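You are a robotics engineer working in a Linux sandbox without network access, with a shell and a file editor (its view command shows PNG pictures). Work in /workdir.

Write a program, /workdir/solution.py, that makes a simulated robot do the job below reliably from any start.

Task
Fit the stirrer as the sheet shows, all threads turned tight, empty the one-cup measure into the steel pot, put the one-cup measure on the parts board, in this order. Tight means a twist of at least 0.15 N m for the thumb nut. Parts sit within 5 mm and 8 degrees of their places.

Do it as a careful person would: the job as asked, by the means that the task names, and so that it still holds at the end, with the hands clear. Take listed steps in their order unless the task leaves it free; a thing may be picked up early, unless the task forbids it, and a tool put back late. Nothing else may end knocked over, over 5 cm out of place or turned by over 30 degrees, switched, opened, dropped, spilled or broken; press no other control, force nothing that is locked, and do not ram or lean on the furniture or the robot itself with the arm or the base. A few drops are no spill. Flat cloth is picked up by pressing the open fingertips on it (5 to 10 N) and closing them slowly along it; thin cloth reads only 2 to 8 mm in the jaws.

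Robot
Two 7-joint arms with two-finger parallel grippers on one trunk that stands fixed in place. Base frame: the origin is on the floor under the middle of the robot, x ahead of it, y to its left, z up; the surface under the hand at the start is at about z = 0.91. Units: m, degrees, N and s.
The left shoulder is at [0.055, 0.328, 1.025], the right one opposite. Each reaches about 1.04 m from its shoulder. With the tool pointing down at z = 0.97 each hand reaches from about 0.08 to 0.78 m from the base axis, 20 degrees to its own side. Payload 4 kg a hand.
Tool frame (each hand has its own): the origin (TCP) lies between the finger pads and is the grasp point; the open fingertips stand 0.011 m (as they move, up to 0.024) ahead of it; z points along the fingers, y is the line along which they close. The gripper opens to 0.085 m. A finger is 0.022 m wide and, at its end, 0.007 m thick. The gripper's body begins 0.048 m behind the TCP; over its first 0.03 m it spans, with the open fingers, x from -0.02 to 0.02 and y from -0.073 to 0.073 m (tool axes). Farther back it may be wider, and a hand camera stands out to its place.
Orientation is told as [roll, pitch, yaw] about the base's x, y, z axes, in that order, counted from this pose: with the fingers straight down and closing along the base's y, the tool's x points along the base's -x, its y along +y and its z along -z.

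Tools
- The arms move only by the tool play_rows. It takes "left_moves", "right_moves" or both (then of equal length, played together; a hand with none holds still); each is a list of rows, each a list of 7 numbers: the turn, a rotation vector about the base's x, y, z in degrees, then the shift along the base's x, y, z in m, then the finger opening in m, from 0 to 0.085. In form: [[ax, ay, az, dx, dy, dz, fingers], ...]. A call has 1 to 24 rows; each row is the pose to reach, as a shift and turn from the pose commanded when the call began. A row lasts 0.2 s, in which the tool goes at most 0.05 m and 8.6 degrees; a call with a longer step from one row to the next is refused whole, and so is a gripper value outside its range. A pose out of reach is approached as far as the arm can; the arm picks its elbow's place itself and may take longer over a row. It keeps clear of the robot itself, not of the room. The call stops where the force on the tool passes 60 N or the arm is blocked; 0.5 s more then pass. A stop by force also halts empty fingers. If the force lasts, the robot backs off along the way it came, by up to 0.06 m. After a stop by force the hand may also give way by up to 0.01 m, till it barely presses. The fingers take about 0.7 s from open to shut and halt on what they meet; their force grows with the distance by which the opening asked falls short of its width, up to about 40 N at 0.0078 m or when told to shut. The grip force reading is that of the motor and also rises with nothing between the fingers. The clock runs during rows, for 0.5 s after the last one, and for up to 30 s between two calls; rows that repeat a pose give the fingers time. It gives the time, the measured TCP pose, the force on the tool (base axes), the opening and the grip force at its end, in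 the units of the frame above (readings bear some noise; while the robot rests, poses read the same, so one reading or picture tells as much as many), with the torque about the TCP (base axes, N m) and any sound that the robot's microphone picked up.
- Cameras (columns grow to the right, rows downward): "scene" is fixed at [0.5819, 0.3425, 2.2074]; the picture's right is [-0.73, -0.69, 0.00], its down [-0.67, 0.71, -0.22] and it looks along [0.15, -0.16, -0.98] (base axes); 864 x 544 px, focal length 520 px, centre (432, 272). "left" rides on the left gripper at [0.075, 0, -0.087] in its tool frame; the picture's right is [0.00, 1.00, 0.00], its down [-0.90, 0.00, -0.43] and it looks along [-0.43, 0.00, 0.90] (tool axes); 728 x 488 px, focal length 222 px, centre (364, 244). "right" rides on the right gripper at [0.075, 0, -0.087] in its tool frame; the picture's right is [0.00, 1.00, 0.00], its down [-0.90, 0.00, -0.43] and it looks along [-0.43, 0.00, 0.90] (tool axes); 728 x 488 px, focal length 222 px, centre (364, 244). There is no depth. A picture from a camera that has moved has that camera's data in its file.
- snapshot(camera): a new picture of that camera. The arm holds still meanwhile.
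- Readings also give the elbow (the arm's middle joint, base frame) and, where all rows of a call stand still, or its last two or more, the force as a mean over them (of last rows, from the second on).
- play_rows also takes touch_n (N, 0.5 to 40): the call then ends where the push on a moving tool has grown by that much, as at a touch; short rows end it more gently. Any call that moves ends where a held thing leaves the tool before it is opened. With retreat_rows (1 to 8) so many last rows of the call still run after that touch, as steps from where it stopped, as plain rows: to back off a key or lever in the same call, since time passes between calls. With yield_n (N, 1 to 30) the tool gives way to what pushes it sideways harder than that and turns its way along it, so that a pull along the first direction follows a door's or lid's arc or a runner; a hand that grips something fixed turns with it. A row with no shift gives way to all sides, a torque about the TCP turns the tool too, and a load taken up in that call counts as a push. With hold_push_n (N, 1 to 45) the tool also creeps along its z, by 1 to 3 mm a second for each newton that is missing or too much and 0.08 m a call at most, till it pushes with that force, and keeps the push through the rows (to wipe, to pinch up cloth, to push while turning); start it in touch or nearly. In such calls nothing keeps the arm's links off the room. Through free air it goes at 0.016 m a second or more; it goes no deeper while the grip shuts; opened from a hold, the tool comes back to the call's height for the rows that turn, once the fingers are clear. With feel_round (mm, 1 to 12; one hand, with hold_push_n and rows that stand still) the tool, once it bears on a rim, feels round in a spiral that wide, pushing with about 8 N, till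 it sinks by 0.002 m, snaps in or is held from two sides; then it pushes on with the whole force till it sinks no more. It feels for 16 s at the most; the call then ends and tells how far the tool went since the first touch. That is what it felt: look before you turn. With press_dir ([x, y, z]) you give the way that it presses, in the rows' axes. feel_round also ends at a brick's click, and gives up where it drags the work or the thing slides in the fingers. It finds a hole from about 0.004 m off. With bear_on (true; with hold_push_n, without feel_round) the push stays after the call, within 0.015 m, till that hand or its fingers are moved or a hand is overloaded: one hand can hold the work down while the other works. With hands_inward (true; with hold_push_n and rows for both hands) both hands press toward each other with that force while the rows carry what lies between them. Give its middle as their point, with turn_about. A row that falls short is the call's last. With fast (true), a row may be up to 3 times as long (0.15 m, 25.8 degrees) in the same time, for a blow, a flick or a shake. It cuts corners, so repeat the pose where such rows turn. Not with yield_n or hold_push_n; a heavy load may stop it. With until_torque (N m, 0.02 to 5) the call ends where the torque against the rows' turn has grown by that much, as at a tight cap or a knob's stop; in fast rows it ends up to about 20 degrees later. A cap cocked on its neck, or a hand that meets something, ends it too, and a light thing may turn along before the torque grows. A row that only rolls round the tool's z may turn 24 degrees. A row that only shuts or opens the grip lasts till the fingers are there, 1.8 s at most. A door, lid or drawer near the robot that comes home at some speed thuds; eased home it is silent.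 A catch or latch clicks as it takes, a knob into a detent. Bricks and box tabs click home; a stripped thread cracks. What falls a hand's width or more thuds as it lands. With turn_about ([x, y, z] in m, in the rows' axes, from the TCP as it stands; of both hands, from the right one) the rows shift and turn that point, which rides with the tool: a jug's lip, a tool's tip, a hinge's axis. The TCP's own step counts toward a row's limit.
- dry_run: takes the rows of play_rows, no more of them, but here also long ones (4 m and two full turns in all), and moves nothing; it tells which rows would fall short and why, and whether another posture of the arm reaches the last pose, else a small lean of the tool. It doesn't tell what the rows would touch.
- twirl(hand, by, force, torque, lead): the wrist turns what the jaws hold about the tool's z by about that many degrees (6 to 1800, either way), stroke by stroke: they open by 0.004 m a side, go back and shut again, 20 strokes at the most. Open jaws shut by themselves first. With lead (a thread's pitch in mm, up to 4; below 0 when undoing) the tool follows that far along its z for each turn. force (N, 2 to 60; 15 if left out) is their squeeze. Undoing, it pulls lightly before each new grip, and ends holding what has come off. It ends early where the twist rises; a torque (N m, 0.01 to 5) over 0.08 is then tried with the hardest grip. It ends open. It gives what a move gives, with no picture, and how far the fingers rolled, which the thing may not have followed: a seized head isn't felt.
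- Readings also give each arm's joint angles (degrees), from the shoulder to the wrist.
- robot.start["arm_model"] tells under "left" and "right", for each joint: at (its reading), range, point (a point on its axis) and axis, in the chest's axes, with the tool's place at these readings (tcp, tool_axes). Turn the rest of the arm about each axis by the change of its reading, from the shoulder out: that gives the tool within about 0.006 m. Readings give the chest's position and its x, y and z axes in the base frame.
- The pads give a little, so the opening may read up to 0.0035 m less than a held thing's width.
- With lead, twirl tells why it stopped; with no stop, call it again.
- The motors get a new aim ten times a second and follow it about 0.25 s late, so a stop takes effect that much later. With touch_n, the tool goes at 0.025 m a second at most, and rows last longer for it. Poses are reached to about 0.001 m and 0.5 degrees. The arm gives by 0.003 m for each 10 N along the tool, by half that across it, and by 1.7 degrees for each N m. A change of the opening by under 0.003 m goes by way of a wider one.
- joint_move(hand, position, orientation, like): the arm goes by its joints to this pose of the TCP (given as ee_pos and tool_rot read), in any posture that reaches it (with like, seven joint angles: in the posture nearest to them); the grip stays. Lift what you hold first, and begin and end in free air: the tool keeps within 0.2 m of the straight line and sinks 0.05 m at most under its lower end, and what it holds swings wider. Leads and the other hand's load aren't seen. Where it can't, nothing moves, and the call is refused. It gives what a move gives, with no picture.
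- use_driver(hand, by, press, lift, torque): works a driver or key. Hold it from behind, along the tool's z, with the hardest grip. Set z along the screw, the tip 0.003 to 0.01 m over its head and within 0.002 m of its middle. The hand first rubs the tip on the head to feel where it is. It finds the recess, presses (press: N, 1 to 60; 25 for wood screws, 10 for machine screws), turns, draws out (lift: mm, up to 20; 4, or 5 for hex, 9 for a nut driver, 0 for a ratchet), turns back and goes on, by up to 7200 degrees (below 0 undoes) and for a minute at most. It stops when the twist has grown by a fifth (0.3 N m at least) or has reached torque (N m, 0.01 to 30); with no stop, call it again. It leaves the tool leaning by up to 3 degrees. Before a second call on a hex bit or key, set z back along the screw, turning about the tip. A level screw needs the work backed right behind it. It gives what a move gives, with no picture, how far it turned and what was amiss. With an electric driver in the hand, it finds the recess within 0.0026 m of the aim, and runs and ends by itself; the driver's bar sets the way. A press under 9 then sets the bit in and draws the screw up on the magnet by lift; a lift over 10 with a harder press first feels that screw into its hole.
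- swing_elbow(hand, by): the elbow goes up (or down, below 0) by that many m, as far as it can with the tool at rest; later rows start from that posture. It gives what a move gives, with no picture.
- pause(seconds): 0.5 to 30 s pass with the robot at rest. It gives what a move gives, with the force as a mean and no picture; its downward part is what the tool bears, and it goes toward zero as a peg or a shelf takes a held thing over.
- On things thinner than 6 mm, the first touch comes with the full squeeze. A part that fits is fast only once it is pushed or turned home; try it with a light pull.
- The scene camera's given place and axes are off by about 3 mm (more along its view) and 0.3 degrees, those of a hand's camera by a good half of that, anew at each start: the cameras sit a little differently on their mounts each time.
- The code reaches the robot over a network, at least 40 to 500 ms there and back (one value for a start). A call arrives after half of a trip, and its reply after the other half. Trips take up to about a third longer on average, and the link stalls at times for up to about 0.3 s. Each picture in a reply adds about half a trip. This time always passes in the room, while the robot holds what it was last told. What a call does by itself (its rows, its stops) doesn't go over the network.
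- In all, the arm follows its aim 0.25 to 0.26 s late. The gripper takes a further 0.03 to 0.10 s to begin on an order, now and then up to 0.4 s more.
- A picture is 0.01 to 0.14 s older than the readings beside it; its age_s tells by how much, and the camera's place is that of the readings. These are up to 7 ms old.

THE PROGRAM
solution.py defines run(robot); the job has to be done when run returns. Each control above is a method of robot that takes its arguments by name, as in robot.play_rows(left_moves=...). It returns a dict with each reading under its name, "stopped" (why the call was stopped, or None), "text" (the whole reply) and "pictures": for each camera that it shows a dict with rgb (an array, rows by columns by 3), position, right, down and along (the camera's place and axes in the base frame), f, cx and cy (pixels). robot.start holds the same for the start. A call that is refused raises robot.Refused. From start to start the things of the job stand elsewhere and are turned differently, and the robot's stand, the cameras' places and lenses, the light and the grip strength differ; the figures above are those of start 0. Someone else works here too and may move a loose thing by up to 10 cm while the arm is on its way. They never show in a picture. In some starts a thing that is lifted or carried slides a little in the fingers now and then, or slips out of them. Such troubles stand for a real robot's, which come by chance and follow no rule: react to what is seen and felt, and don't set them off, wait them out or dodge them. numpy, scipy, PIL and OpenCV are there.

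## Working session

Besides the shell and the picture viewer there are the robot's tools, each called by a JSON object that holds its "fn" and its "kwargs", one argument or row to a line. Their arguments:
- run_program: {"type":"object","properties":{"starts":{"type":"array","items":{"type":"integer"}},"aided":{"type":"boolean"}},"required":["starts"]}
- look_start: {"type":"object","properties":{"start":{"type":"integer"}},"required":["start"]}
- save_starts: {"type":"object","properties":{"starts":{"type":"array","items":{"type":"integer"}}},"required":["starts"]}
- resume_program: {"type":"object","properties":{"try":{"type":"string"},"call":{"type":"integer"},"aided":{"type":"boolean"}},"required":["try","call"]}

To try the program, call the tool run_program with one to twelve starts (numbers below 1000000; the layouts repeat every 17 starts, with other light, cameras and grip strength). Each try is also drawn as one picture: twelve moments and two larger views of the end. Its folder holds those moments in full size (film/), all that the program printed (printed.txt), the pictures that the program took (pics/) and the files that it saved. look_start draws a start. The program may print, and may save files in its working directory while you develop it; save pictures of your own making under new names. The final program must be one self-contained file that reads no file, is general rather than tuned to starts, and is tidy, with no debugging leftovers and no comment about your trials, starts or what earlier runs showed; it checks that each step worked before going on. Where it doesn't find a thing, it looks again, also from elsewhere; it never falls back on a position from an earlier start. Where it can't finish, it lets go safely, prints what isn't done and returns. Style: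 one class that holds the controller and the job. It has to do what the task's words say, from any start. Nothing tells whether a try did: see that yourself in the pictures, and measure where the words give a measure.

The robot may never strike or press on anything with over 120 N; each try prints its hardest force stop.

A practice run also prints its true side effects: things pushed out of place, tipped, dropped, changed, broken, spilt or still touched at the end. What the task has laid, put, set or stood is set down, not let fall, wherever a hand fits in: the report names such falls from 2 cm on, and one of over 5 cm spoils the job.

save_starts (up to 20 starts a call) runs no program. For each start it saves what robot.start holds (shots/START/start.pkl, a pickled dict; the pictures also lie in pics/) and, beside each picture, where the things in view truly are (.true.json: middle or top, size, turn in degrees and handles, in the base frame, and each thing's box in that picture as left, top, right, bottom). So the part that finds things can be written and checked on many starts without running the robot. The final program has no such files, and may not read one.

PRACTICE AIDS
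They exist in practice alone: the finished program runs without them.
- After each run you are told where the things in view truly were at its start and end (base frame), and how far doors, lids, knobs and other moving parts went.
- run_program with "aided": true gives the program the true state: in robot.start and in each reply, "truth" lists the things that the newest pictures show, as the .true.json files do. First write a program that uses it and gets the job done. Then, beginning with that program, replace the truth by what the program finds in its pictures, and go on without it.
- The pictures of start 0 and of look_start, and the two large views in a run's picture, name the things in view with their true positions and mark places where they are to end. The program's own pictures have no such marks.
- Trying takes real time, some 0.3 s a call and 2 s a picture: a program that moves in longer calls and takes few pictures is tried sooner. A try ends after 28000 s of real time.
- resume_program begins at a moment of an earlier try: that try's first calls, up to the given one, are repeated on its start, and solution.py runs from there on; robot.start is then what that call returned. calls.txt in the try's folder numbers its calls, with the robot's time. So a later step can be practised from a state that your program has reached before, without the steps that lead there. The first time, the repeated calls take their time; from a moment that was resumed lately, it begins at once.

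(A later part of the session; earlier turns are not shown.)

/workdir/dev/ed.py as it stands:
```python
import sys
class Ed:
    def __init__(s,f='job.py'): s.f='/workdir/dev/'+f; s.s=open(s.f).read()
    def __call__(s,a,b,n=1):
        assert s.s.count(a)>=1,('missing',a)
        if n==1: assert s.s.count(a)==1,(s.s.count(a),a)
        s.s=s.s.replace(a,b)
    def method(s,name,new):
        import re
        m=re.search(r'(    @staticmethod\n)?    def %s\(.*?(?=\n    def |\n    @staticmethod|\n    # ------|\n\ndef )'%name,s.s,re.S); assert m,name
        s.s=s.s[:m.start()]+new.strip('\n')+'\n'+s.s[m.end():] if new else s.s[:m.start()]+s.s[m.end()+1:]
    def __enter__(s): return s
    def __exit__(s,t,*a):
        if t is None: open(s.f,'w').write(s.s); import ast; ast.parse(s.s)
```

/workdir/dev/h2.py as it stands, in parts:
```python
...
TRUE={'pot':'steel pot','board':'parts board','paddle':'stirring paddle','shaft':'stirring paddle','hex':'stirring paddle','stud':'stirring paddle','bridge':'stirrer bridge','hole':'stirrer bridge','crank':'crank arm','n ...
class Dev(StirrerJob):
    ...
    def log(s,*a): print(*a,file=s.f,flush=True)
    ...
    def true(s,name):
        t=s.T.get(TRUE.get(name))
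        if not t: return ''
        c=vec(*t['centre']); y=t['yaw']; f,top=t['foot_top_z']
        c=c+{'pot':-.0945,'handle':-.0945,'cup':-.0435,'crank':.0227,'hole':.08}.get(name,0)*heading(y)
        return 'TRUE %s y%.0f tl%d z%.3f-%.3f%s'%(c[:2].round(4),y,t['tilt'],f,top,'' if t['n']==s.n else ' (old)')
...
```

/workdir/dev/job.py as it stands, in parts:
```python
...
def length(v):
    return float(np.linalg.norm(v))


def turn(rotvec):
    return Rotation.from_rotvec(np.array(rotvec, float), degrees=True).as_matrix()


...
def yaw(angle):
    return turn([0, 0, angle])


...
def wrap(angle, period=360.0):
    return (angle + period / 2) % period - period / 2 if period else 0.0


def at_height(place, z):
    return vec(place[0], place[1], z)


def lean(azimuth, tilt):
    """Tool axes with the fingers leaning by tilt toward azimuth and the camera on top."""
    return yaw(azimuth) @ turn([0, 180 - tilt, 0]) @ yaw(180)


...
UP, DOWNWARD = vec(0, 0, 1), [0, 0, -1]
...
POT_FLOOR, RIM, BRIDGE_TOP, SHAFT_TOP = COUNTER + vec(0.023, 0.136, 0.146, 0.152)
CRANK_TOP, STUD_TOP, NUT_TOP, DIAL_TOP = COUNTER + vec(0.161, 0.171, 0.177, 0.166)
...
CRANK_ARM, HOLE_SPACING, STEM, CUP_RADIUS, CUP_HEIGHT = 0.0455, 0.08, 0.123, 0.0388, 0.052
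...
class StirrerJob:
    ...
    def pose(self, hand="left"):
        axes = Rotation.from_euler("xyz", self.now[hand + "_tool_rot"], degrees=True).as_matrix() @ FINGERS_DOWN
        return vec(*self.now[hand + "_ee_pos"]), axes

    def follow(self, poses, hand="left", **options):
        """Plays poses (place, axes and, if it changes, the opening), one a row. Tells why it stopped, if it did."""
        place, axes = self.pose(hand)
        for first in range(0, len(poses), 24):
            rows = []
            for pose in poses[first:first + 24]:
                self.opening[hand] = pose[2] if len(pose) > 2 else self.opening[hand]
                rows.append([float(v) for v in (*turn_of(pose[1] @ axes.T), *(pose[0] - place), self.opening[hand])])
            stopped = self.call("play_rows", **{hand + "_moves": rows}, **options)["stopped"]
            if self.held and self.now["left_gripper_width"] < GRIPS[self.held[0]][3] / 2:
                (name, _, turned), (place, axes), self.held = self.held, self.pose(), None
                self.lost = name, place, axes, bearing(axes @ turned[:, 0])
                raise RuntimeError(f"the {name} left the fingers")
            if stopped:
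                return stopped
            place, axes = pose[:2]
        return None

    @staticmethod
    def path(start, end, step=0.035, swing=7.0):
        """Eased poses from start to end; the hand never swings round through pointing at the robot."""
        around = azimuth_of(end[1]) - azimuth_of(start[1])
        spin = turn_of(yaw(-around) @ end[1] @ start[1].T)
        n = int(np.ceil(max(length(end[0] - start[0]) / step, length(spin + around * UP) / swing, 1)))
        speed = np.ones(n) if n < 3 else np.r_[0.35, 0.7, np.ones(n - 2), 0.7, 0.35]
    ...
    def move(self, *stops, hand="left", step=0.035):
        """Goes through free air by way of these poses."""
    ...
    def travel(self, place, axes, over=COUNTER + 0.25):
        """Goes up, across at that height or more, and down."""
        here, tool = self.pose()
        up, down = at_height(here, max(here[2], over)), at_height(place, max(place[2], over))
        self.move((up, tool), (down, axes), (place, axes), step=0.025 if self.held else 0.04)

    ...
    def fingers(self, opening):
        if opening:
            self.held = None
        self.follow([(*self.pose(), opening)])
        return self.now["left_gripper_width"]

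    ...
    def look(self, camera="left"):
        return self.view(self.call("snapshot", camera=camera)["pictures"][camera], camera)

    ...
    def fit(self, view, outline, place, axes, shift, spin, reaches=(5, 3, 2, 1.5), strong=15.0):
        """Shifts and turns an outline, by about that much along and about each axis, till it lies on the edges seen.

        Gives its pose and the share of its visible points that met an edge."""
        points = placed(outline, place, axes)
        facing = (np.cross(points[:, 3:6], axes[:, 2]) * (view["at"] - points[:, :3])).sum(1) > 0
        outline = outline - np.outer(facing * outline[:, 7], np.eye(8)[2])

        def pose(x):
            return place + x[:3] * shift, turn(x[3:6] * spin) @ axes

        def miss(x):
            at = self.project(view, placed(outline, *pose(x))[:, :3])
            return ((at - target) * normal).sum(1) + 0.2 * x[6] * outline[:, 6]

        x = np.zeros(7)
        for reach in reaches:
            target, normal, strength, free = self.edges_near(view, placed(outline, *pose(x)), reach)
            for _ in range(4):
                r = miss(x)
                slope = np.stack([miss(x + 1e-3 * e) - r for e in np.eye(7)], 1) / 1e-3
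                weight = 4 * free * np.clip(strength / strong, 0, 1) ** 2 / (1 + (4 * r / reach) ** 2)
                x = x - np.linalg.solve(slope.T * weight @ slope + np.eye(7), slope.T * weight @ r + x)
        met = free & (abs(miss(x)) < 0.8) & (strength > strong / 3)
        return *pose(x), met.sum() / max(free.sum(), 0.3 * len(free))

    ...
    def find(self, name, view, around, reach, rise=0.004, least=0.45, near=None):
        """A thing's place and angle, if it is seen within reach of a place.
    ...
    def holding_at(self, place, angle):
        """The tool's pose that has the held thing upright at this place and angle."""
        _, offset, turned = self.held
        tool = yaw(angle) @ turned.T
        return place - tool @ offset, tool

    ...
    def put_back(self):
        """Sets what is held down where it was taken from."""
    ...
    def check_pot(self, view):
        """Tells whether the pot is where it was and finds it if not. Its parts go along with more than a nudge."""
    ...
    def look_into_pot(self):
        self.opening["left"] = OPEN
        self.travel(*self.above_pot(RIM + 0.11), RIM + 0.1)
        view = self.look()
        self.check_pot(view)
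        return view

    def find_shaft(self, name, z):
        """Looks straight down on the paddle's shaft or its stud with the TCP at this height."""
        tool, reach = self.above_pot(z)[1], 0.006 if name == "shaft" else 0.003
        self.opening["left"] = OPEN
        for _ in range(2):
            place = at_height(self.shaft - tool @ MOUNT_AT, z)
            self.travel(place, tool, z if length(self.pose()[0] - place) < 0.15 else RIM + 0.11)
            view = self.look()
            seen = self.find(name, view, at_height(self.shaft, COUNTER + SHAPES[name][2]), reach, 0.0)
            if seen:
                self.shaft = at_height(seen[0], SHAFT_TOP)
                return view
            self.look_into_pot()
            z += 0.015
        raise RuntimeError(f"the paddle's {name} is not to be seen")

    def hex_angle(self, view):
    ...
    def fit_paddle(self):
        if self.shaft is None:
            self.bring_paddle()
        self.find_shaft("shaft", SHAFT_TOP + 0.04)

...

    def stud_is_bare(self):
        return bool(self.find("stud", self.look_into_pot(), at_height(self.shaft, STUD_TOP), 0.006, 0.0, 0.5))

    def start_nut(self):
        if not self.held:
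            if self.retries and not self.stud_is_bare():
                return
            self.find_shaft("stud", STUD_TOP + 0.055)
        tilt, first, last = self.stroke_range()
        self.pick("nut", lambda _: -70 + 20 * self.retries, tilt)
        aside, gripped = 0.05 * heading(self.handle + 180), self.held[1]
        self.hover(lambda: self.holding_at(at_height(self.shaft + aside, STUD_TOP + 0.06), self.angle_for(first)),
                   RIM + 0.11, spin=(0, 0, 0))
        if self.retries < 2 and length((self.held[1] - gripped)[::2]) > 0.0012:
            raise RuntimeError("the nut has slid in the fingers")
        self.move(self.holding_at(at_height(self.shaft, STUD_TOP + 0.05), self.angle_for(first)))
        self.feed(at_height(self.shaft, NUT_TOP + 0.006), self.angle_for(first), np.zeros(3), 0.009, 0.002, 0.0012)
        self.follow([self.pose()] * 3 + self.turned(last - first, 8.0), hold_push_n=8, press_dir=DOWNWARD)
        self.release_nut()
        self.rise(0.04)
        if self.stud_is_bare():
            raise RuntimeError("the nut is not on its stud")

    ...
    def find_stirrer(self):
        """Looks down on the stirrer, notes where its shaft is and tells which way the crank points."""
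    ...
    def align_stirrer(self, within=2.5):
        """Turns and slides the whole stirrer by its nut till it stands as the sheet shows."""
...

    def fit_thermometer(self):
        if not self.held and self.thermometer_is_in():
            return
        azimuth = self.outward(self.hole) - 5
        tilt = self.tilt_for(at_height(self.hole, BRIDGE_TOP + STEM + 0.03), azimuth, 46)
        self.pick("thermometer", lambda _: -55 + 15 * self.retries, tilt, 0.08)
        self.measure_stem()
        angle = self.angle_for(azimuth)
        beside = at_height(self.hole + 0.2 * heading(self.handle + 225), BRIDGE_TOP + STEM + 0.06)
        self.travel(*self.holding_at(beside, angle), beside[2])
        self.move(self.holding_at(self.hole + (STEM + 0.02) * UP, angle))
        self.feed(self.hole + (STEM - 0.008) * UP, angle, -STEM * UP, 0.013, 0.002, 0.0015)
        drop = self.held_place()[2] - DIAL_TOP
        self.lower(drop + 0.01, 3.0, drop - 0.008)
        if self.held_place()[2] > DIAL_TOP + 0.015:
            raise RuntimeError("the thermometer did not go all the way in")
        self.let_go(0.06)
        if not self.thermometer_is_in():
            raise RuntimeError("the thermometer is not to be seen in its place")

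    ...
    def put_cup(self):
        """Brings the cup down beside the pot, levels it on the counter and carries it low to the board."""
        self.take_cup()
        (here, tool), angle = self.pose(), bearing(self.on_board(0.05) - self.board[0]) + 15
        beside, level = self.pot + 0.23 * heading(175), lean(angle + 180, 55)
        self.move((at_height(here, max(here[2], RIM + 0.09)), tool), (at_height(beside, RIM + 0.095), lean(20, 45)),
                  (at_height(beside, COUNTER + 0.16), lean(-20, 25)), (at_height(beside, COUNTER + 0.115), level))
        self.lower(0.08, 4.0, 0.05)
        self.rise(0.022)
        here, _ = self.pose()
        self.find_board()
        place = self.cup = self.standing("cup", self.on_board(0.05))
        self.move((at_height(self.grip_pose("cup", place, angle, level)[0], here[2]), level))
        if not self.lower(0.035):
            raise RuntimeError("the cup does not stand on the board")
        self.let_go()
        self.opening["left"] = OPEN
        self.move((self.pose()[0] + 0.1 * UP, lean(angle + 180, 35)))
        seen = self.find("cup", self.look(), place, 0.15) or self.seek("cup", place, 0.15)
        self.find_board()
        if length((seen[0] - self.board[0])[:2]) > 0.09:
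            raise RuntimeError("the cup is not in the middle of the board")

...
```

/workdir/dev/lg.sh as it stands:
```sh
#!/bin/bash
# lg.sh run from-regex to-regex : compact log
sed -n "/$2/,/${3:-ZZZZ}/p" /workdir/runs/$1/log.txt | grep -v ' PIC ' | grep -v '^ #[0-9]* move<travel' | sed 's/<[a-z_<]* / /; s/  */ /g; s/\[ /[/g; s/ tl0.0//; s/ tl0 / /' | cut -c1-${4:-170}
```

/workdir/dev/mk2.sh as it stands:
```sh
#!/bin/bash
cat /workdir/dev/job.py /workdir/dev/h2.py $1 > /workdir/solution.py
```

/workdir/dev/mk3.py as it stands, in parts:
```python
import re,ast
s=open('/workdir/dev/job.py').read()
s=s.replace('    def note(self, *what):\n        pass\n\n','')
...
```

```bash
cd /workdir/dev; cat > e54.py <<'E'
from ed import *
with Ed() as rep:
    rep('''    def stud_is_bare(self):
        return bool(self.find("stud", self.look_into_pot(), at_height(self.shaft, STUD_TOP), 0.006, 0.0, 0.5))

    def start_nut(self):
        if not self.held:
            if self.retries and not self.stud_is_bare():
                return
            self.find_shaft("stud", STUD_TOP + 0.055)
''','''    def start_nut(self):
        """Sets the nut on the stud and gives it a first turn, unless an earlier attempt has left it covering the stud."""
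        if not self.held and not self.spot_shaft("stud", STUD_TOP + 0.055):
            if self.retries:
                return
            raise RuntimeError("the paddle's stud is not to be seen")
''')
    rep('''        if self.stud_is_bare():
''','''        if self.find("stud", self.look_into_pot(), at_height(self.shaft, STUD_TOP), 0.006, 0.0, 0.55):
''')
    rep('''    def find_shaft(self, name, z):
        """Looks straight down on the paddle's shaft or its stud with the TCP at this height."""''','''    def spot_shaft(self, name, z):
        """Looks straight down on the paddle's shaft or its stud, with the TCP at this height. Gives the view that shows it."""''')
    rep('''        raise RuntimeError(f"the paddle's {name} is not to be seen")
''','''        return None

    def find_shaft(self):
        view = self.spot_shaft("shaft", SHAFT_TOP + 0.04)
        if not view:
            raise RuntimeError("the paddle's shaft is not to be seen")
        return view
''')
    rep('self.find_shaft("shaft", SHAFT_TOP + 0.04)','self.find_shaft()',0)
    rep('''        self.move(self.holding_at(self.hole + (STEM + 0.02) * UP, angle))
''','''        self.move(self.holding_at(self.hole + (STEM + 0.02) * UP, angle))
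        if not self.check_pot(self.look()) and length(self.shaft - shaft) > 0.005:
            self.put_back()
            raise RuntimeError("the pot has been moved")
''') if False else None
E
python e54.py; python - <<'E'
import re
s=open('/workdir/dev/job.py').read()
i=s.index('    def fit_thermometer'); print(s[i:i+1400])
E
grep -h -c '> pot .*sh0.[0-3]' /workdir/runs/04[189]_start*/log.txt | tr '\n' ' '; cd /workdir/runs; for r in 0[34]*_start*; do [ -f $r/log.txt ] && python - <<E
import re,numpy as np
t=open('$r/log.txt').read()
P=[np.array(list(map(float,m.split()))) for m in re.findall(r'> pot .*TRUE \[(.*?)\]',t)]
if P and np.ptp(np.array(P),axis=0).max()>0.008: print('$r',P[0],P[-1])
E
done
```

```text
    def fit_thermometer(self):
        if not self.held and self.thermometer_is_in():
            return
        azimuth = self.outward(self.hole) - 5
        tilt = self.tilt_for(at_height(self.hole, BRIDGE_TOP + STEM + 0.03), azimuth, 46)
        self.pick("thermometer", lambda _: -55 + 15 * self.retries, tilt, 0.08)
        self.measure_stem()
        angle = self.angle_for(azimuth)
        beside = at_height(self.hole + 0.2 * heading(self.handle + 225), BRIDGE_TOP + STEM + 0.06)
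        self.travel(*self.holding_at(beside, angle), beside[2])
        self.move(self.holding_at(self.hole + (STEM + 0.02) * UP, angle))
        self.feed(self.hole + (STEM - 0.008) * UP, angle, -STEM * UP, 0.013, 0.002, 0.0015)
        drop = self.held_place()[2] - DIAL_TOP
        self.lower(drop + 0.01, 3.0, drop - 0.008)
        if self.held_place()[2] > DIAL_TOP + 0.015:
            raise RuntimeError("the thermometer did not go all the way in")
        self.let_go(0.06)
        if not self.thermometer_is_in():
            raise RuntimeError("the thermometer is not to be seen in its place")

    def take_cup(self):
        """Grips the cup's handle from its end, having turned the cup on the spot if the arm cannot come from there."""
        if self.held:
            return
        seen = self.seek("cup", self.cup, 0.25)
        for _ in range(3):
            place, angle = seen
            fit
0 0 0 0 0 0 0 0 0 0 0 0 0 0 1 1 0 0 0 0 0 0 
```

```bash
cd /workdir/dev; cat > e55.py <<'E'
from ed import *
with Ed() as rep:
    rep('''            raise RuntimeError("the thermometer is not to be seen in its place")
''','''            raise RuntimeError("the thermometer is not to be seen in its place")
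        if self.retries:
            self.align_stirrer()
''')
E
python e55.py; cat > x8.py <<'E'

_ms=Dev.measure_stem; _pk=Dev.pick
def measure_stem(s):
    _ms(s)
    if not s.retries: s.held=*s.held[:2],s.held[2]@turn([3,3,0])
Dev.measure_stem=measure_stem
def pick(s,name,*a):
    _pk(s,name,*a)
    if name=='nut' and not s.retries:
        p,R=s.pose(); k=0.25+0.3*((s.pot[0]*1e4)%1)
        s.travel(at_height(p+k*(s.pot-p),RIM+0.11),lean(-45,40),RIM+0.11); s.fingers(0.036); s.look(); s.log('== DROPPED',s.true('nut'))
        s.lost='nut',*s.pose(),0.0
        raise RuntimeError('test drop')
Dev.pick=pick; Dev.LIMIT=1600
E
./mk2.sh x8.py
```

```text
(no output)
```

{"fn": "run_program", "kwargs": {
  "starts": [224,225,226,227,228],
  "aided": true
}}

```text
start 224: the program ran to its end; ended at 820 s after 371 calls; force stops 0; side effects: none; picture: runs/053_start224/film.png
truly, at the start (base frame, m): stirring paddle middle [0.512, -0.023, 0.992], turned -43.0 degrees; stirrer bridge middle [0.588, -0.218, 0.934], turned -88.0 degrees; crank arm middle [0.465, -0.163, 0.94], turned -80.0 degrees; milk thermometer middle [0.492, -0.315, 0.98], turned -88.0 degrees; thumb nut middle [0.484, -0.244, 0.926], turned -88.0 degrees; one-cup measure middle [0.497, 0.212, 0.936], turned 174.0 degrees; steel pot middle [0.811, 0.066, 1.0], turned -64.0 degrees; parts board top [0.516, -0.148, 0.918], turned -88.0 degrees; parts board middle [0.516, -0.148, 0.939], turned -88.0 degrees; kitchen scale tare button middle [0.674, 0.38, 0.929], slid to -0.0 (shut 0.0, open 0.002); cooker oven dial middle [0.39, 0.63, 0.833], turned to 0.0 degrees (shut 0.0, open 260.0); glass measuring jug middle [0.757, -0.323, 0.968], turned -78.0 degrees; top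 left drawer unit drawer middle [0.622, 0.222, 0.779], slid to 0.0 (shut 0.0, open 0.475); kitchen scale middle [0.76, 0.435, 0.919], turned -90.0 degrees
truly, at the end (base frame, m): stirring paddle middle [0.772, 0.15, 1.007], turned -63.0 degrees; stirrer bridge middle [0.773, 0.149, 1.046], turned 26.0 degrees; crank arm middle [0.782, 0.129, 1.085], turned -63.0 degrees; milk thermometer middle [0.844, 0.184, 1.014], turned -48.0 degrees; thumb nut middle [0.772, 0.15, 1.079], turned 14.0 degrees; one-cup measure middle [0.508, -0.054, 0.944], turned 107.0 degrees; steel pot middle [0.811, 0.065, 1.0], turned -64.0 degrees; parts board top [0.516, -0.148, 0.918], turned -88.0 degrees; parts board middle [0.516, -0.148, 0.939], turned -88.0 degrees; milk bottle cap middle [0.849, -0.198, 1.158], turned -90.0 degrees; orange bottle cap middle [0.793, -0.727, 1.085], turned 178.0 degrees; short whisk middle [0.87, -0.072, 0.937], turned 2.0 degrees; glass milk bottle middle [0.849, -0.198, 1.036], turned -90.0 degrees; small milk bottle middle [0.793, -0.727, 1.0], turned 178.0 degrees; orange bottle cap middle [0.84, -0.666, 1.085], turned -128.0 degrees; glass measuring jug middle [0.757, -0.323, 0.968], turned -78.0 degrees
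truly, parts that move: kitchen scale tare button slides from 0 (shut) to 2 (open) mm: -0 at the start, -0 to -0 on the way, -0 at the end; cooker oven dial turns from 0 (shut) to 260 (open) degrees: 0 at the start, 0 to 0 on the way, 0 at the end; top left drawer unit drawer slides from 0 (shut) to 475 (open) mm: 0 at the start, 0 to 0 on the way, 0 at the end; dial turns from 0 (shut) to 355 (open) degrees: 0 at the start, 0 to 0 on the way, 0 at the end
Trouble: test drop.
Trouble: the thermometer does not go into its place.
Done.

start 225: the program ran to its end; ended at 979 s after 459 calls; force stops 0; side effects: none; picture: runs/053_start225/film.png
truly, at the start (base frame, m): stirring paddle middle [0.412, 0.014, 0.992], turned -42.0 degrees; stirrer bridge middle [0.494, -0.179, 0.934], turned -87.0 degrees; crank arm middle [0.369, -0.128, 0.94], turned -79.0 degrees; milk thermometer middle [0.401, -0.279, 0.98], turned -87.0 degrees; thumb nut middle [0.391, -0.208, 0.926], turned -87.0 degrees; one-cup measure middle [0.396, 0.307, 0.936], turned 159.0 degrees; steel pot middle [0.711, 0.116, 1.0], turned -64.0 degrees; parts board top [0.42, -0.111, 0.918], turned -87.0 degrees; kitchen scale tare button middle [0.574, 0.43, 0.929], slid to -0.0 (shut 0.0, open 0.002); parts board middle [0.42, -0.111, 0.939], turned -87.0 degrees; glass measuring jug middle [0.657, -0.273, 0.968], turned -78.0 degrees; short wooden spoon middle [0.66, 0.362, 0.918], turned 0.0 degrees; kitchen scale middle [0.66, 0.485, 0.919], turned -90.0 degrees; black pot trivet middle [0.67, 0.2, 0.919], turned -90.0 degrees; top left drawer unit drawer middle [0.522, 0.272, 0.779], slid to 0.0 (shut 0.0, open 0.475); milk bottle cap middle [0.749, -0.148, 1.158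], turned -90.0 degrees
truly, at the end (base frame, m): stirring paddle middle [0.672, 0.199, 1.007], turned -60.0 degrees; stirrer bridge middle [0.671, 0.2, 1.046], turned 28.0 degrees; crank arm middle [0.682, 0.179, 1.085], turned -63.0 degrees; milk thermometer middle [0.741, 0.239, 1.014], turned -40.0 degrees; thumb nut middle [0.672, 0.199, 1.079], turned -27.0 degrees; one-cup measure middle [0.399, 0.007, 0.944], turned 110.0 degrees; steel pot middle [0.712, 0.115, 1.0], turned -64.0 degrees; parts board top [0.42, -0.111, 0.918], turned -87.0 degrees; parts board middle [0.42, -0.111, 0.939], turned -87.0 degrees; orange bottle cap middle [0.693, -0.677, 1.085], turned 178.0 degrees; orange bottle cap middle [0.74, -0.616, 1.085], turned -128.0 degrees; small milk bottle middle [0.693, -0.677, 1.0], turned 178.0 degrees; small milk bottle middle [0.74, -0.616, 1.0], turned -128.0 degrees; lid middle [0.653, -0.935, 1.141], turned -152.0 degrees; milk bottle cap middle [0.749, -0.148, 1.158], turned -90.0 degrees; cream carton middle [0.653, -0.935, 1.026], turned -152.0 degrees
truly, parts that move: kitchen scale tare button slides from 0 (shut) to 2 (open) mm: -0 at the start, -0 to -0 on the way, -0 at the end; top left drawer unit drawer slides from 0 (shut) to 475 (open) mm: 0 at the start, 0 to 0 on the way, 0 at the end; dial turns from 0 (shut) to 355 (open) degrees: 0 at the start, 0 to 0 on the way, 0 at the end; cooker oven dial turns from 0 (shut) to 260 (open) degrees: 0 at the start, 0 to 0 on the way, 0 at the end
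Trouble: the crank left the fingers.
Trouble: test drop.
Trouble: the nut has slid in the fingers.
Trouble: the thermometer does not go into its place.
Done.

start 226: the program ran to its end; ended at 833 s after 376 calls; force stops 0; side effects: none; picture: runs/053_start226/film.png
truly, at the start (base frame, m): stirring paddle middle [0.469, 0.163, 0.992], turned -41.0 degrees; stirrer bridge middle [0.551, -0.029, 0.934], turned -86.0 degrees; crank arm middle [0.426, 0.022, 0.94], turned -78.0 degrees; milk thermometer middle [0.459, -0.13, 0.98], turned -86.0 degrees; thumb nut middle [0.448, -0.059, 0.926], turned -86.0 degrees; one-cup measure middle [0.456, 0.379, 0.936], turned -165.0 degrees; steel pot middle [0.761, 0.216, 1.0], turned -64.0 degrees; parts board top [0.477, 0.038, 0.918], turned -86.0 degrees; kitchen scale tare button middle [0.624, 0.53, 0.929], slid to -0.0 (shut 0.0, open 0.002); parts board middle [0.477, 0.038, 0.939], turned -86.0 degrees; glass measuring jug middle [0.707, -0.173, 0.968], turned -78.0 degrees; black pot trivet middle [0.72, 0.3, 0.919], turned -90.0 degrees; top left drawer unit drawer middle [0.572, 0.372, 0.779], slid to 0.0 (shut 0.0, open 0.475); short wooden spoon middle [0.71, 0.462, 0.918], turned 0.0 degrees; orange bottle cap middle [0.743, -0.577, 1.085], turned 178.0 degrees
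truly, at the end (base frame, m): stirring paddle middle [0.721, 0.299, 1.007], turned -61.0 degrees; stirrer bridge middle [0.722, 0.299, 1.046], turned 28.0 degrees; crank arm middle [0.732, 0.278, 1.085], turned -63.0 degrees; milk thermometer middle [0.793, 0.336, 1.014], turned -36.0 degrees; thumb nut middle [0.721, 0.299, 1.079], turned 10.0 degrees; one-cup measure middle [0.45, 0.148, 0.944], turned 112.0 degrees; steel pot middle [0.762, 0.215, 1.0], turned -64.0 degrees; parts board top [0.477, 0.038, 0.918], turned -86.0 degrees; parts board middle [0.477, 0.038, 0.939], turned -86.0 degrees; orange bottle cap middle [0.743, -0.577, 1.085], turned 178.0 degrees; lid middle [0.703, -0.835, 1.141], turned -152.0 degrees; cream carton middle [0.703, -0.835, 1.026], turned -152.0 degrees; small milk bottle middle [0.743, -0.577, 1.0], turned 178.0 degrees; orange bottle cap middle [0.79, -0.516, 1.085], turned -128.0 degrees; milk bottle cap middle [0.799, -0.048, 1.158], turned -90.0 degrees; short whisk middle [0.82, 0.078, 0.937], turned 2.0 degrees
truly, parts that move: kitchen scale tare button slides from 0 (shut) to 2 (open) mm: -0 at the start, -0 to -0 on the way, -0 at the end; top left drawer unit drawer slides from 0 (shut) to 475 (open) mm: 0 at the start, 0 to 0 on the way, 0 at the end; dial turns from 0 (shut) to 355 (open) degrees: 0 at the start, 0 to 0 on the way, 0 at the end
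Trouble: test drop.
Trouble: the thermometer does not go into its place.
Done.

start 227: the program ran to its end; ended at 234 s after 113 calls; force stops 0; side effects: none; picture: runs/053_start227/film.png
truly, at the start (base frame, m): stirring paddle middle [0.47, 0.031, 0.992], turned -42.0 degrees; stirrer bridge middle [0.549, -0.163, 0.934], turned -87.0 degrees; crank arm middle [0.424, -0.109, 0.94], turned -79.0 degrees; milk thermometer middle [0.454, -0.262, 0.98], turned -87.0 degrees; thumb nut middle [0.445, -0.19, 0.926], turned -87.0 degrees; one-cup measure middle [0.459, 0.221, 0.936], turned -5.0 degrees; steel pot middle [0.761, 0.166, 1.0], turned -64.0 degrees; parts board top [0.475, -0.094, 0.918], turned -87.0 degrees; parts board middle [0.475, -0.094, 0.939], turned -87.0 degrees; kitchen scale tare button middle [0.624, 0.48, 0.929], slid to -0.0 (shut 0.0, open 0.002); glass measuring jug middle [0.707, -0.223, 0.968], turned -78.0 degrees; top left drawer unit drawer middle [0.572, 0.322, 0.779], slid to 0.0 (shut 0.0, open 0.475); black pot trivet middle [0.72, 0.25, 0.919], turned -90.0 degrees; short wooden spoon middle [0.71, 0.412, 0.918], turned 0.0 degrees; kitchen scale middle [0.71, 0.535, 0.919], turned -90.0 degrees
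truly, at the end (base frame, m): stirring paddle middle [0.718, 0.251, 1.007], turned -63.0 degrees; stirrer bridge middle [0.719, 0.251, 1.046], turned 27.0 degrees; crank arm middle [0.73, 0.226, 1.08], turned -63.0 degrees; milk thermometer middle [0.454, -0.262, 0.98], turned -87.0 degrees; thumb nut middle [0.766, 0.155, 0.924], turned 14.0 degrees; one-cup measure middle [0.459, 0.221, 0.936], turned -5.0 degrees; steel pot middle [0.761, 0.166, 1.0], turned -64.0 degrees; parts board top [0.475, -0.094, 0.918], turned -87.0 degrees; open sugar bag middle [0.905, 0.12, 0.979], turned -82.0 degrees; short whisk middle [0.82, 0.028, 0.937], turned 2.0 degrees; milk bottle cap middle [0.799, -0.098, 1.158], turned -90.0 degrees; glass milk bottle middle [0.799, -0.098, 1.036], turned -90.0 degrees; purple dye cap middle [1.052, 0.207, 0.979], turned -80.0 degrees; blue dye cap middle [1.06, 0.16, 0.979], turned -80.0 degrees; short wooden spoon middle [0.71, 0.412, 0.918], turned 0.0 degrees; orange bottle cap middle [0.743, -0.627, 1.085], turned 178.0 degrees
truly, parts that move: kitchen scale tare button slides from 0 (shut) to 2 (open) mm: -0 at the start, -0 to -0 on the way, -0 at the end; top left drawer unit drawer slides from 0 (shut) to 475 (open) mm: 0 at the start, 0 to 0 on the way, 0 at the end; dial turns from 0 (shut) to 355 (open) degrees: 0 at the start, 0 to 0 on the way, 0 at the end
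Trouble: test drop.
Trouble: the nut is not where it was.
Trouble: the nut is not where it was.
Trouble: the nut is not where it was.
Not done: start the thumb nut; run the nut down; set the crank square on the shaft; tighten the nut; centre the stirrer; put the thermometer in; empty the measure into the pot; put the measure on the parts board.

start 228: the program ran to its end; ended at 948 s after 412 calls; force stops 0; side effects: none; picture: runs/053_start228/film.png
truly, at the start (base frame, m): stirring paddle middle [0.403, 0.083, 0.992], turned -45.0 degrees; stirrer bridge middle [0.473, -0.114, 0.934], turned -90.0 degrees; crank arm middle [0.351, -0.055, 0.94], turned -82.0 degrees; milk thermometer middle [0.374, -0.209, 0.98], turned -90.0 degrees; thumb nut middle [0.368, -0.137, 0.926], turned -90.0 degrees; one-cup measure middle [0.404, 0.341, 0.936], turned 68.0 degrees; steel pot middle [0.711, 0.116, 1.0], turned -64.0 degrees; parts board top [0.403, -0.042, 0.918], turned -90.0 degrees; kitchen scale tare button middle [0.574, 0.43, 0.929], slid to -0.0 (shut 0.0, open 0.002); glass measuring jug middle [0.657, -0.273, 0.968], turned -78.0 degrees; parts board middle [0.403, -0.042, 0.939], turned -90.0 degrees; short wooden spoon middle [0.66, 0.362, 0.918], turned 0.0 degrees; kitchen scale middle [0.66, 0.485, 0.919], turned -90.0 degrees; black pot trivet middle [0.67, 0.2, 0.919], turned -90.0 degrees; top left drawer unit drawer middle [0.522, 0.272, 0.779], slid to 0.0 (shut 0.0, open 0.475); milk bottle cap middle [0.749, -0.148, 1.158], turned -90.0 degrees
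truly, at the end (base frame, m): stirring paddle middle [0.673, 0.2, 1.007], turned -62.0 degrees; stirrer bridge middle [0.673, 0.201, 1.046], turned 27.0 degrees; crank arm middle [0.683, 0.18, 1.085], turned -64.0 degrees; milk thermometer middle [0.745, 0.237, 1.014], turned -40.0 degrees; thumb nut middle [0.673, 0.2, 1.079], turned 12.0 degrees; one-cup measure middle [0.392, 0.053, 0.944], turned 108.0 degrees; steel pot middle [0.712, 0.115, 1.0], turned -64.0 degrees; parts board top [0.403, -0.042, 0.918], turned -90.0 degrees; parts board middle [0.403, -0.042, 0.939], turned -90.0 degrees; orange bottle cap middle [0.693, -0.677, 1.085], turned 178.0 degrees; orange bottle cap middle [0.74, -0.616, 1.085], turned -128.0 degrees; small milk bottle middle [0.693, -0.677, 1.0], turned 178.0 degrees; small milk bottle middle [0.74, -0.616, 1.0], turned -128.0 degrees; lid middle [0.653, -0.935, 1.141], turned -152.0 degrees; cream carton middle [0.653, -0.935, 1.026], turned -152.0 degrees; milk bottle cap middle [0.749, -0.148, 1.158], turned -90.0 degrees
truly, parts that move: kitchen scale tare button slides from 0 (shut) to 2 (open) mm: -0 at the start, -0 to -0 on the way, -0 at the end; top left drawer unit drawer slides from 0 (shut) to 475 (open) mm: 0 at the start, 0 to 0 on the way, 0 at the end; dial turns from 0 (shut) to 355 (open) degrees: 0 at the start, 0 to 0 on the way, 0 at the end; cooker oven dial turns from 0 (shut) to 260 (open) degrees: 0 at the start, 0 to 0 on the way, 0 at the end
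Trouble: test drop.
Trouble: the stirrer does not stay in the middle of the pot.
Trouble: the thermometer does not go into its place.
Done.
```

```bash
cd /workdir/dev; for k in 224 225 226 228; do ./lg.sh 053_start$k '== DROPPED' | grep -E 'DROPPED|twist|SPY seated|fallen nut.*sc0.[89]' | cut -c1-100; done; ./lg.sh 053_start228 '== align_stirrer' '== fit_thermo' | grep -E '> (shaft|pot)|align|!!' | cut -c1-120 | head -24
```

```text
== DROPPED TRUE [0.559 -0.141] y-35 z0.918-0.934
 SPY seated nut-paddle 90 crank-paddle -10 paddle -62
 SPY seated nut-paddle 93 crank-paddle 0 paddle -60
 > twist stopped in row 18 (left hand): the torque grew by the amount asked; the commanded pose is n
== DROPPED TRUE [0.512 -0.069] y-37 tl86 z0.913-0.948
 > fallen nut [0.5113 -0.0691 0.9305] y60.9 sc0.92 sh0.86 TRUE [0.512 -0.069] y-37 tl86 z0.913-0.948
 SPY seated nut-paddle 40 crank-paddle -10 paddle -62
 SPY seated nut-paddle 42 crank-paddle -2 paddle -57
 > twist stopped in row 21 (left hand): the torque grew by the amount asked; the commanded pose is n
== DROPPED TRUE [0.522 0.04 ] y-57 z0.918-0.934
 SPY seated nut-paddle 78 crank-paddle -10 paddle -63
 SPY seated nut-paddle 82 crank-paddle -1 paddle -60
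 > twist stopped in row 12 (left hand): the torque grew by the amount asked; the commanded pose is n
== DROPPED TRUE [0.491 -0.005] y-40 z0.918-0.934
 SPY seated nut-paddle 86 crank-paddle -11 paddle -64
 SPY seated nut-paddle 91 crank-paddle -2 paddle -63
 > twist stopped in row 21 (left hand): the torque grew by the amount asked; the commanded pose is n
== align_stirrer from call 221
 > pot [0.6706 0.2005 1.046 ] y0.0 sc0.00 sh0.81 TRUE [0.6706 0.1999] y-64 z0.928-1.072
 > shaft [0.6728 0.2023 1.062 ] y-65.0 sc0.00 sh0.41 TRUE [0.673 0.2 ] y-63 z0.933-1.081
 #226 align_stirrer t568 [0.6659 0.2037 1.1048] az-10.4 tl40.3 F [1.0, 0.3, 2.1] T 0.07 w 0.026
 > pot [0.6709 0.2004 1.046 ] y0.0 sc0.00 sh0.84 TRUE [0.6706 0.1999] y-64 z0.928-1.072
 > shaft [0.672 0.2041 1.062 ] y-61.7 sc0.00 sh0.43 TRUE [0.672 0.202] y-60 z0.933-1.081
 #233 align_stirrer t577 [0.6661 0.2029 1.1037] az-11.8 tl39.9 F [-0.3, 0.3, 0.1] T -0.01 w 0.0257
 > pot [0.6707 0.2003 1.046 ] y0.0 sc0.00 sh0.75 TRUE [0.6706 0.1999] y-64 z0.928-1.072
 > shaft [0.671 0.2024 1.062 ] y-61.6 sc0.00 sh0.43 TRUE [0.671 0.202] y-60 z0.933-1.081
 #240 align_stirrer t587 [0.6645 0.2021 1.104 ] az-12.1 tl40.1 F [0.2, 0.1, -0.7] T -0.03 w 0.0258
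 > pot [0.6707 0.2004 1.046 ] y0.0 sc0.00 sh0.74 TRUE [0.6706 0.1999] y-64 z0.928-1.072
 > shaft [0.672 0.2021 1.062 ] y-63.6 sc0.00 sh0.47 TRUE [0.672 0.2 ] y-62 z0.933-1.081
 #247 align_stirrer t596 [0.6648 0.2022 1.1036] az-11.1 tl39.9 F [1.2, 1.0, 3.0] T 0.03 w 0.0255
!! align_stirrer RuntimeError('the stirrer does not stay in the middle of the pot')
== align_stirrer from call 251
 > pot [0.6709 0.2007 1.046 ] y0.0 sc0.00 sh0.78 TRUE [0.6706 0.1999] y-64 z0.928-1.072
 > shaft [0.6715 0.2027 1.062 ] y-62.5 sc0.00 sh0.48 TRUE [0.672 0.201] y-61 z0.933-1.081
 #256 align_stirrer t610 [0.6646 0.2024 1.1041] az-11.5 tl40.3 F [-0.4, 1.1, 3.4] T 0.03 w 0.0257
 > pot [0.6706 0.2006 1.046 ] y0.0 sc0.00 sh0.74 TRUE [0.6706 0.1999] y-64 z0.928-1.072
 > shaft [0.6726 0.2025 1.062 ] y-62.6 sc0.00 sh0.48 TRUE [0.673 0.201] y-61 z0.933-1.081
 #263 align_stirrer t620 [0.6654 0.2017 1.1042] az-11.4 tl40.1 F [-0.1, 0.7, 0.7] T 0.03 w 0.0254
 > pot [0.6711 0.2 1.046 ] y0.0 sc0.00 sh0.66 TRUE [0.6706 0.1999] y-64 z0.928-1.072
 > shaft [0.6713 0.202 1.062 ] y-61.6 sc0.00 sh0.45 TRUE [0.672 0.2 ] y-61 z0.933-1.081
 #270 align_stirrer t629 [0.6644 0.2018 1.1028] az-11.9 tl40.1 F [0.7, 1.1, 0.4] T 0.04 w 0.0258
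```

```bash
cd /workdir/dev; cat > e56.py <<'E'
from ed import *
with Ed() as rep:
    rep('''        for _ in range(4):
            twist, shift = wrap(self.handle - self.find_stirrer()), at_height(self.pot - self.shaft, 0)
            if abs(twist) < within and length(shift) < 0.0008 * within:''','''        for slack in (1.0, 1.0, 1.25, 1.5):
            twist, shift = wrap(self.handle - self.find_stirrer()), at_height(self.pot - self.shaft, 0)
            if abs(twist) < slack * within and length(shift) < 0.0008 * slack * within:''')
    rep('''        if length((seen[0] - self.board[0])[:2]) > 0.09:
            raise RuntimeError("the cup is not in the middle of the board")''','''        if any(abs((seen[0] - self.board[0]) @ yaw(self.board[1]))[:2] > (0.12, 0.055)):
            raise RuntimeError("the cup is not well on the board")''')
E
python e56.py; ./mk2.sh; cat > sm.sh <<'E'
#!/bin/bash
for r in /workdir/runs/$1_start*; do echo "$(basename $r): $(cat $r/printed.txt | sed 's/Trouble: //' | cut -c1-70 | tr '\n' ' ')"; done
E
chmod +x sm.sh
```

```text
(no output)
```

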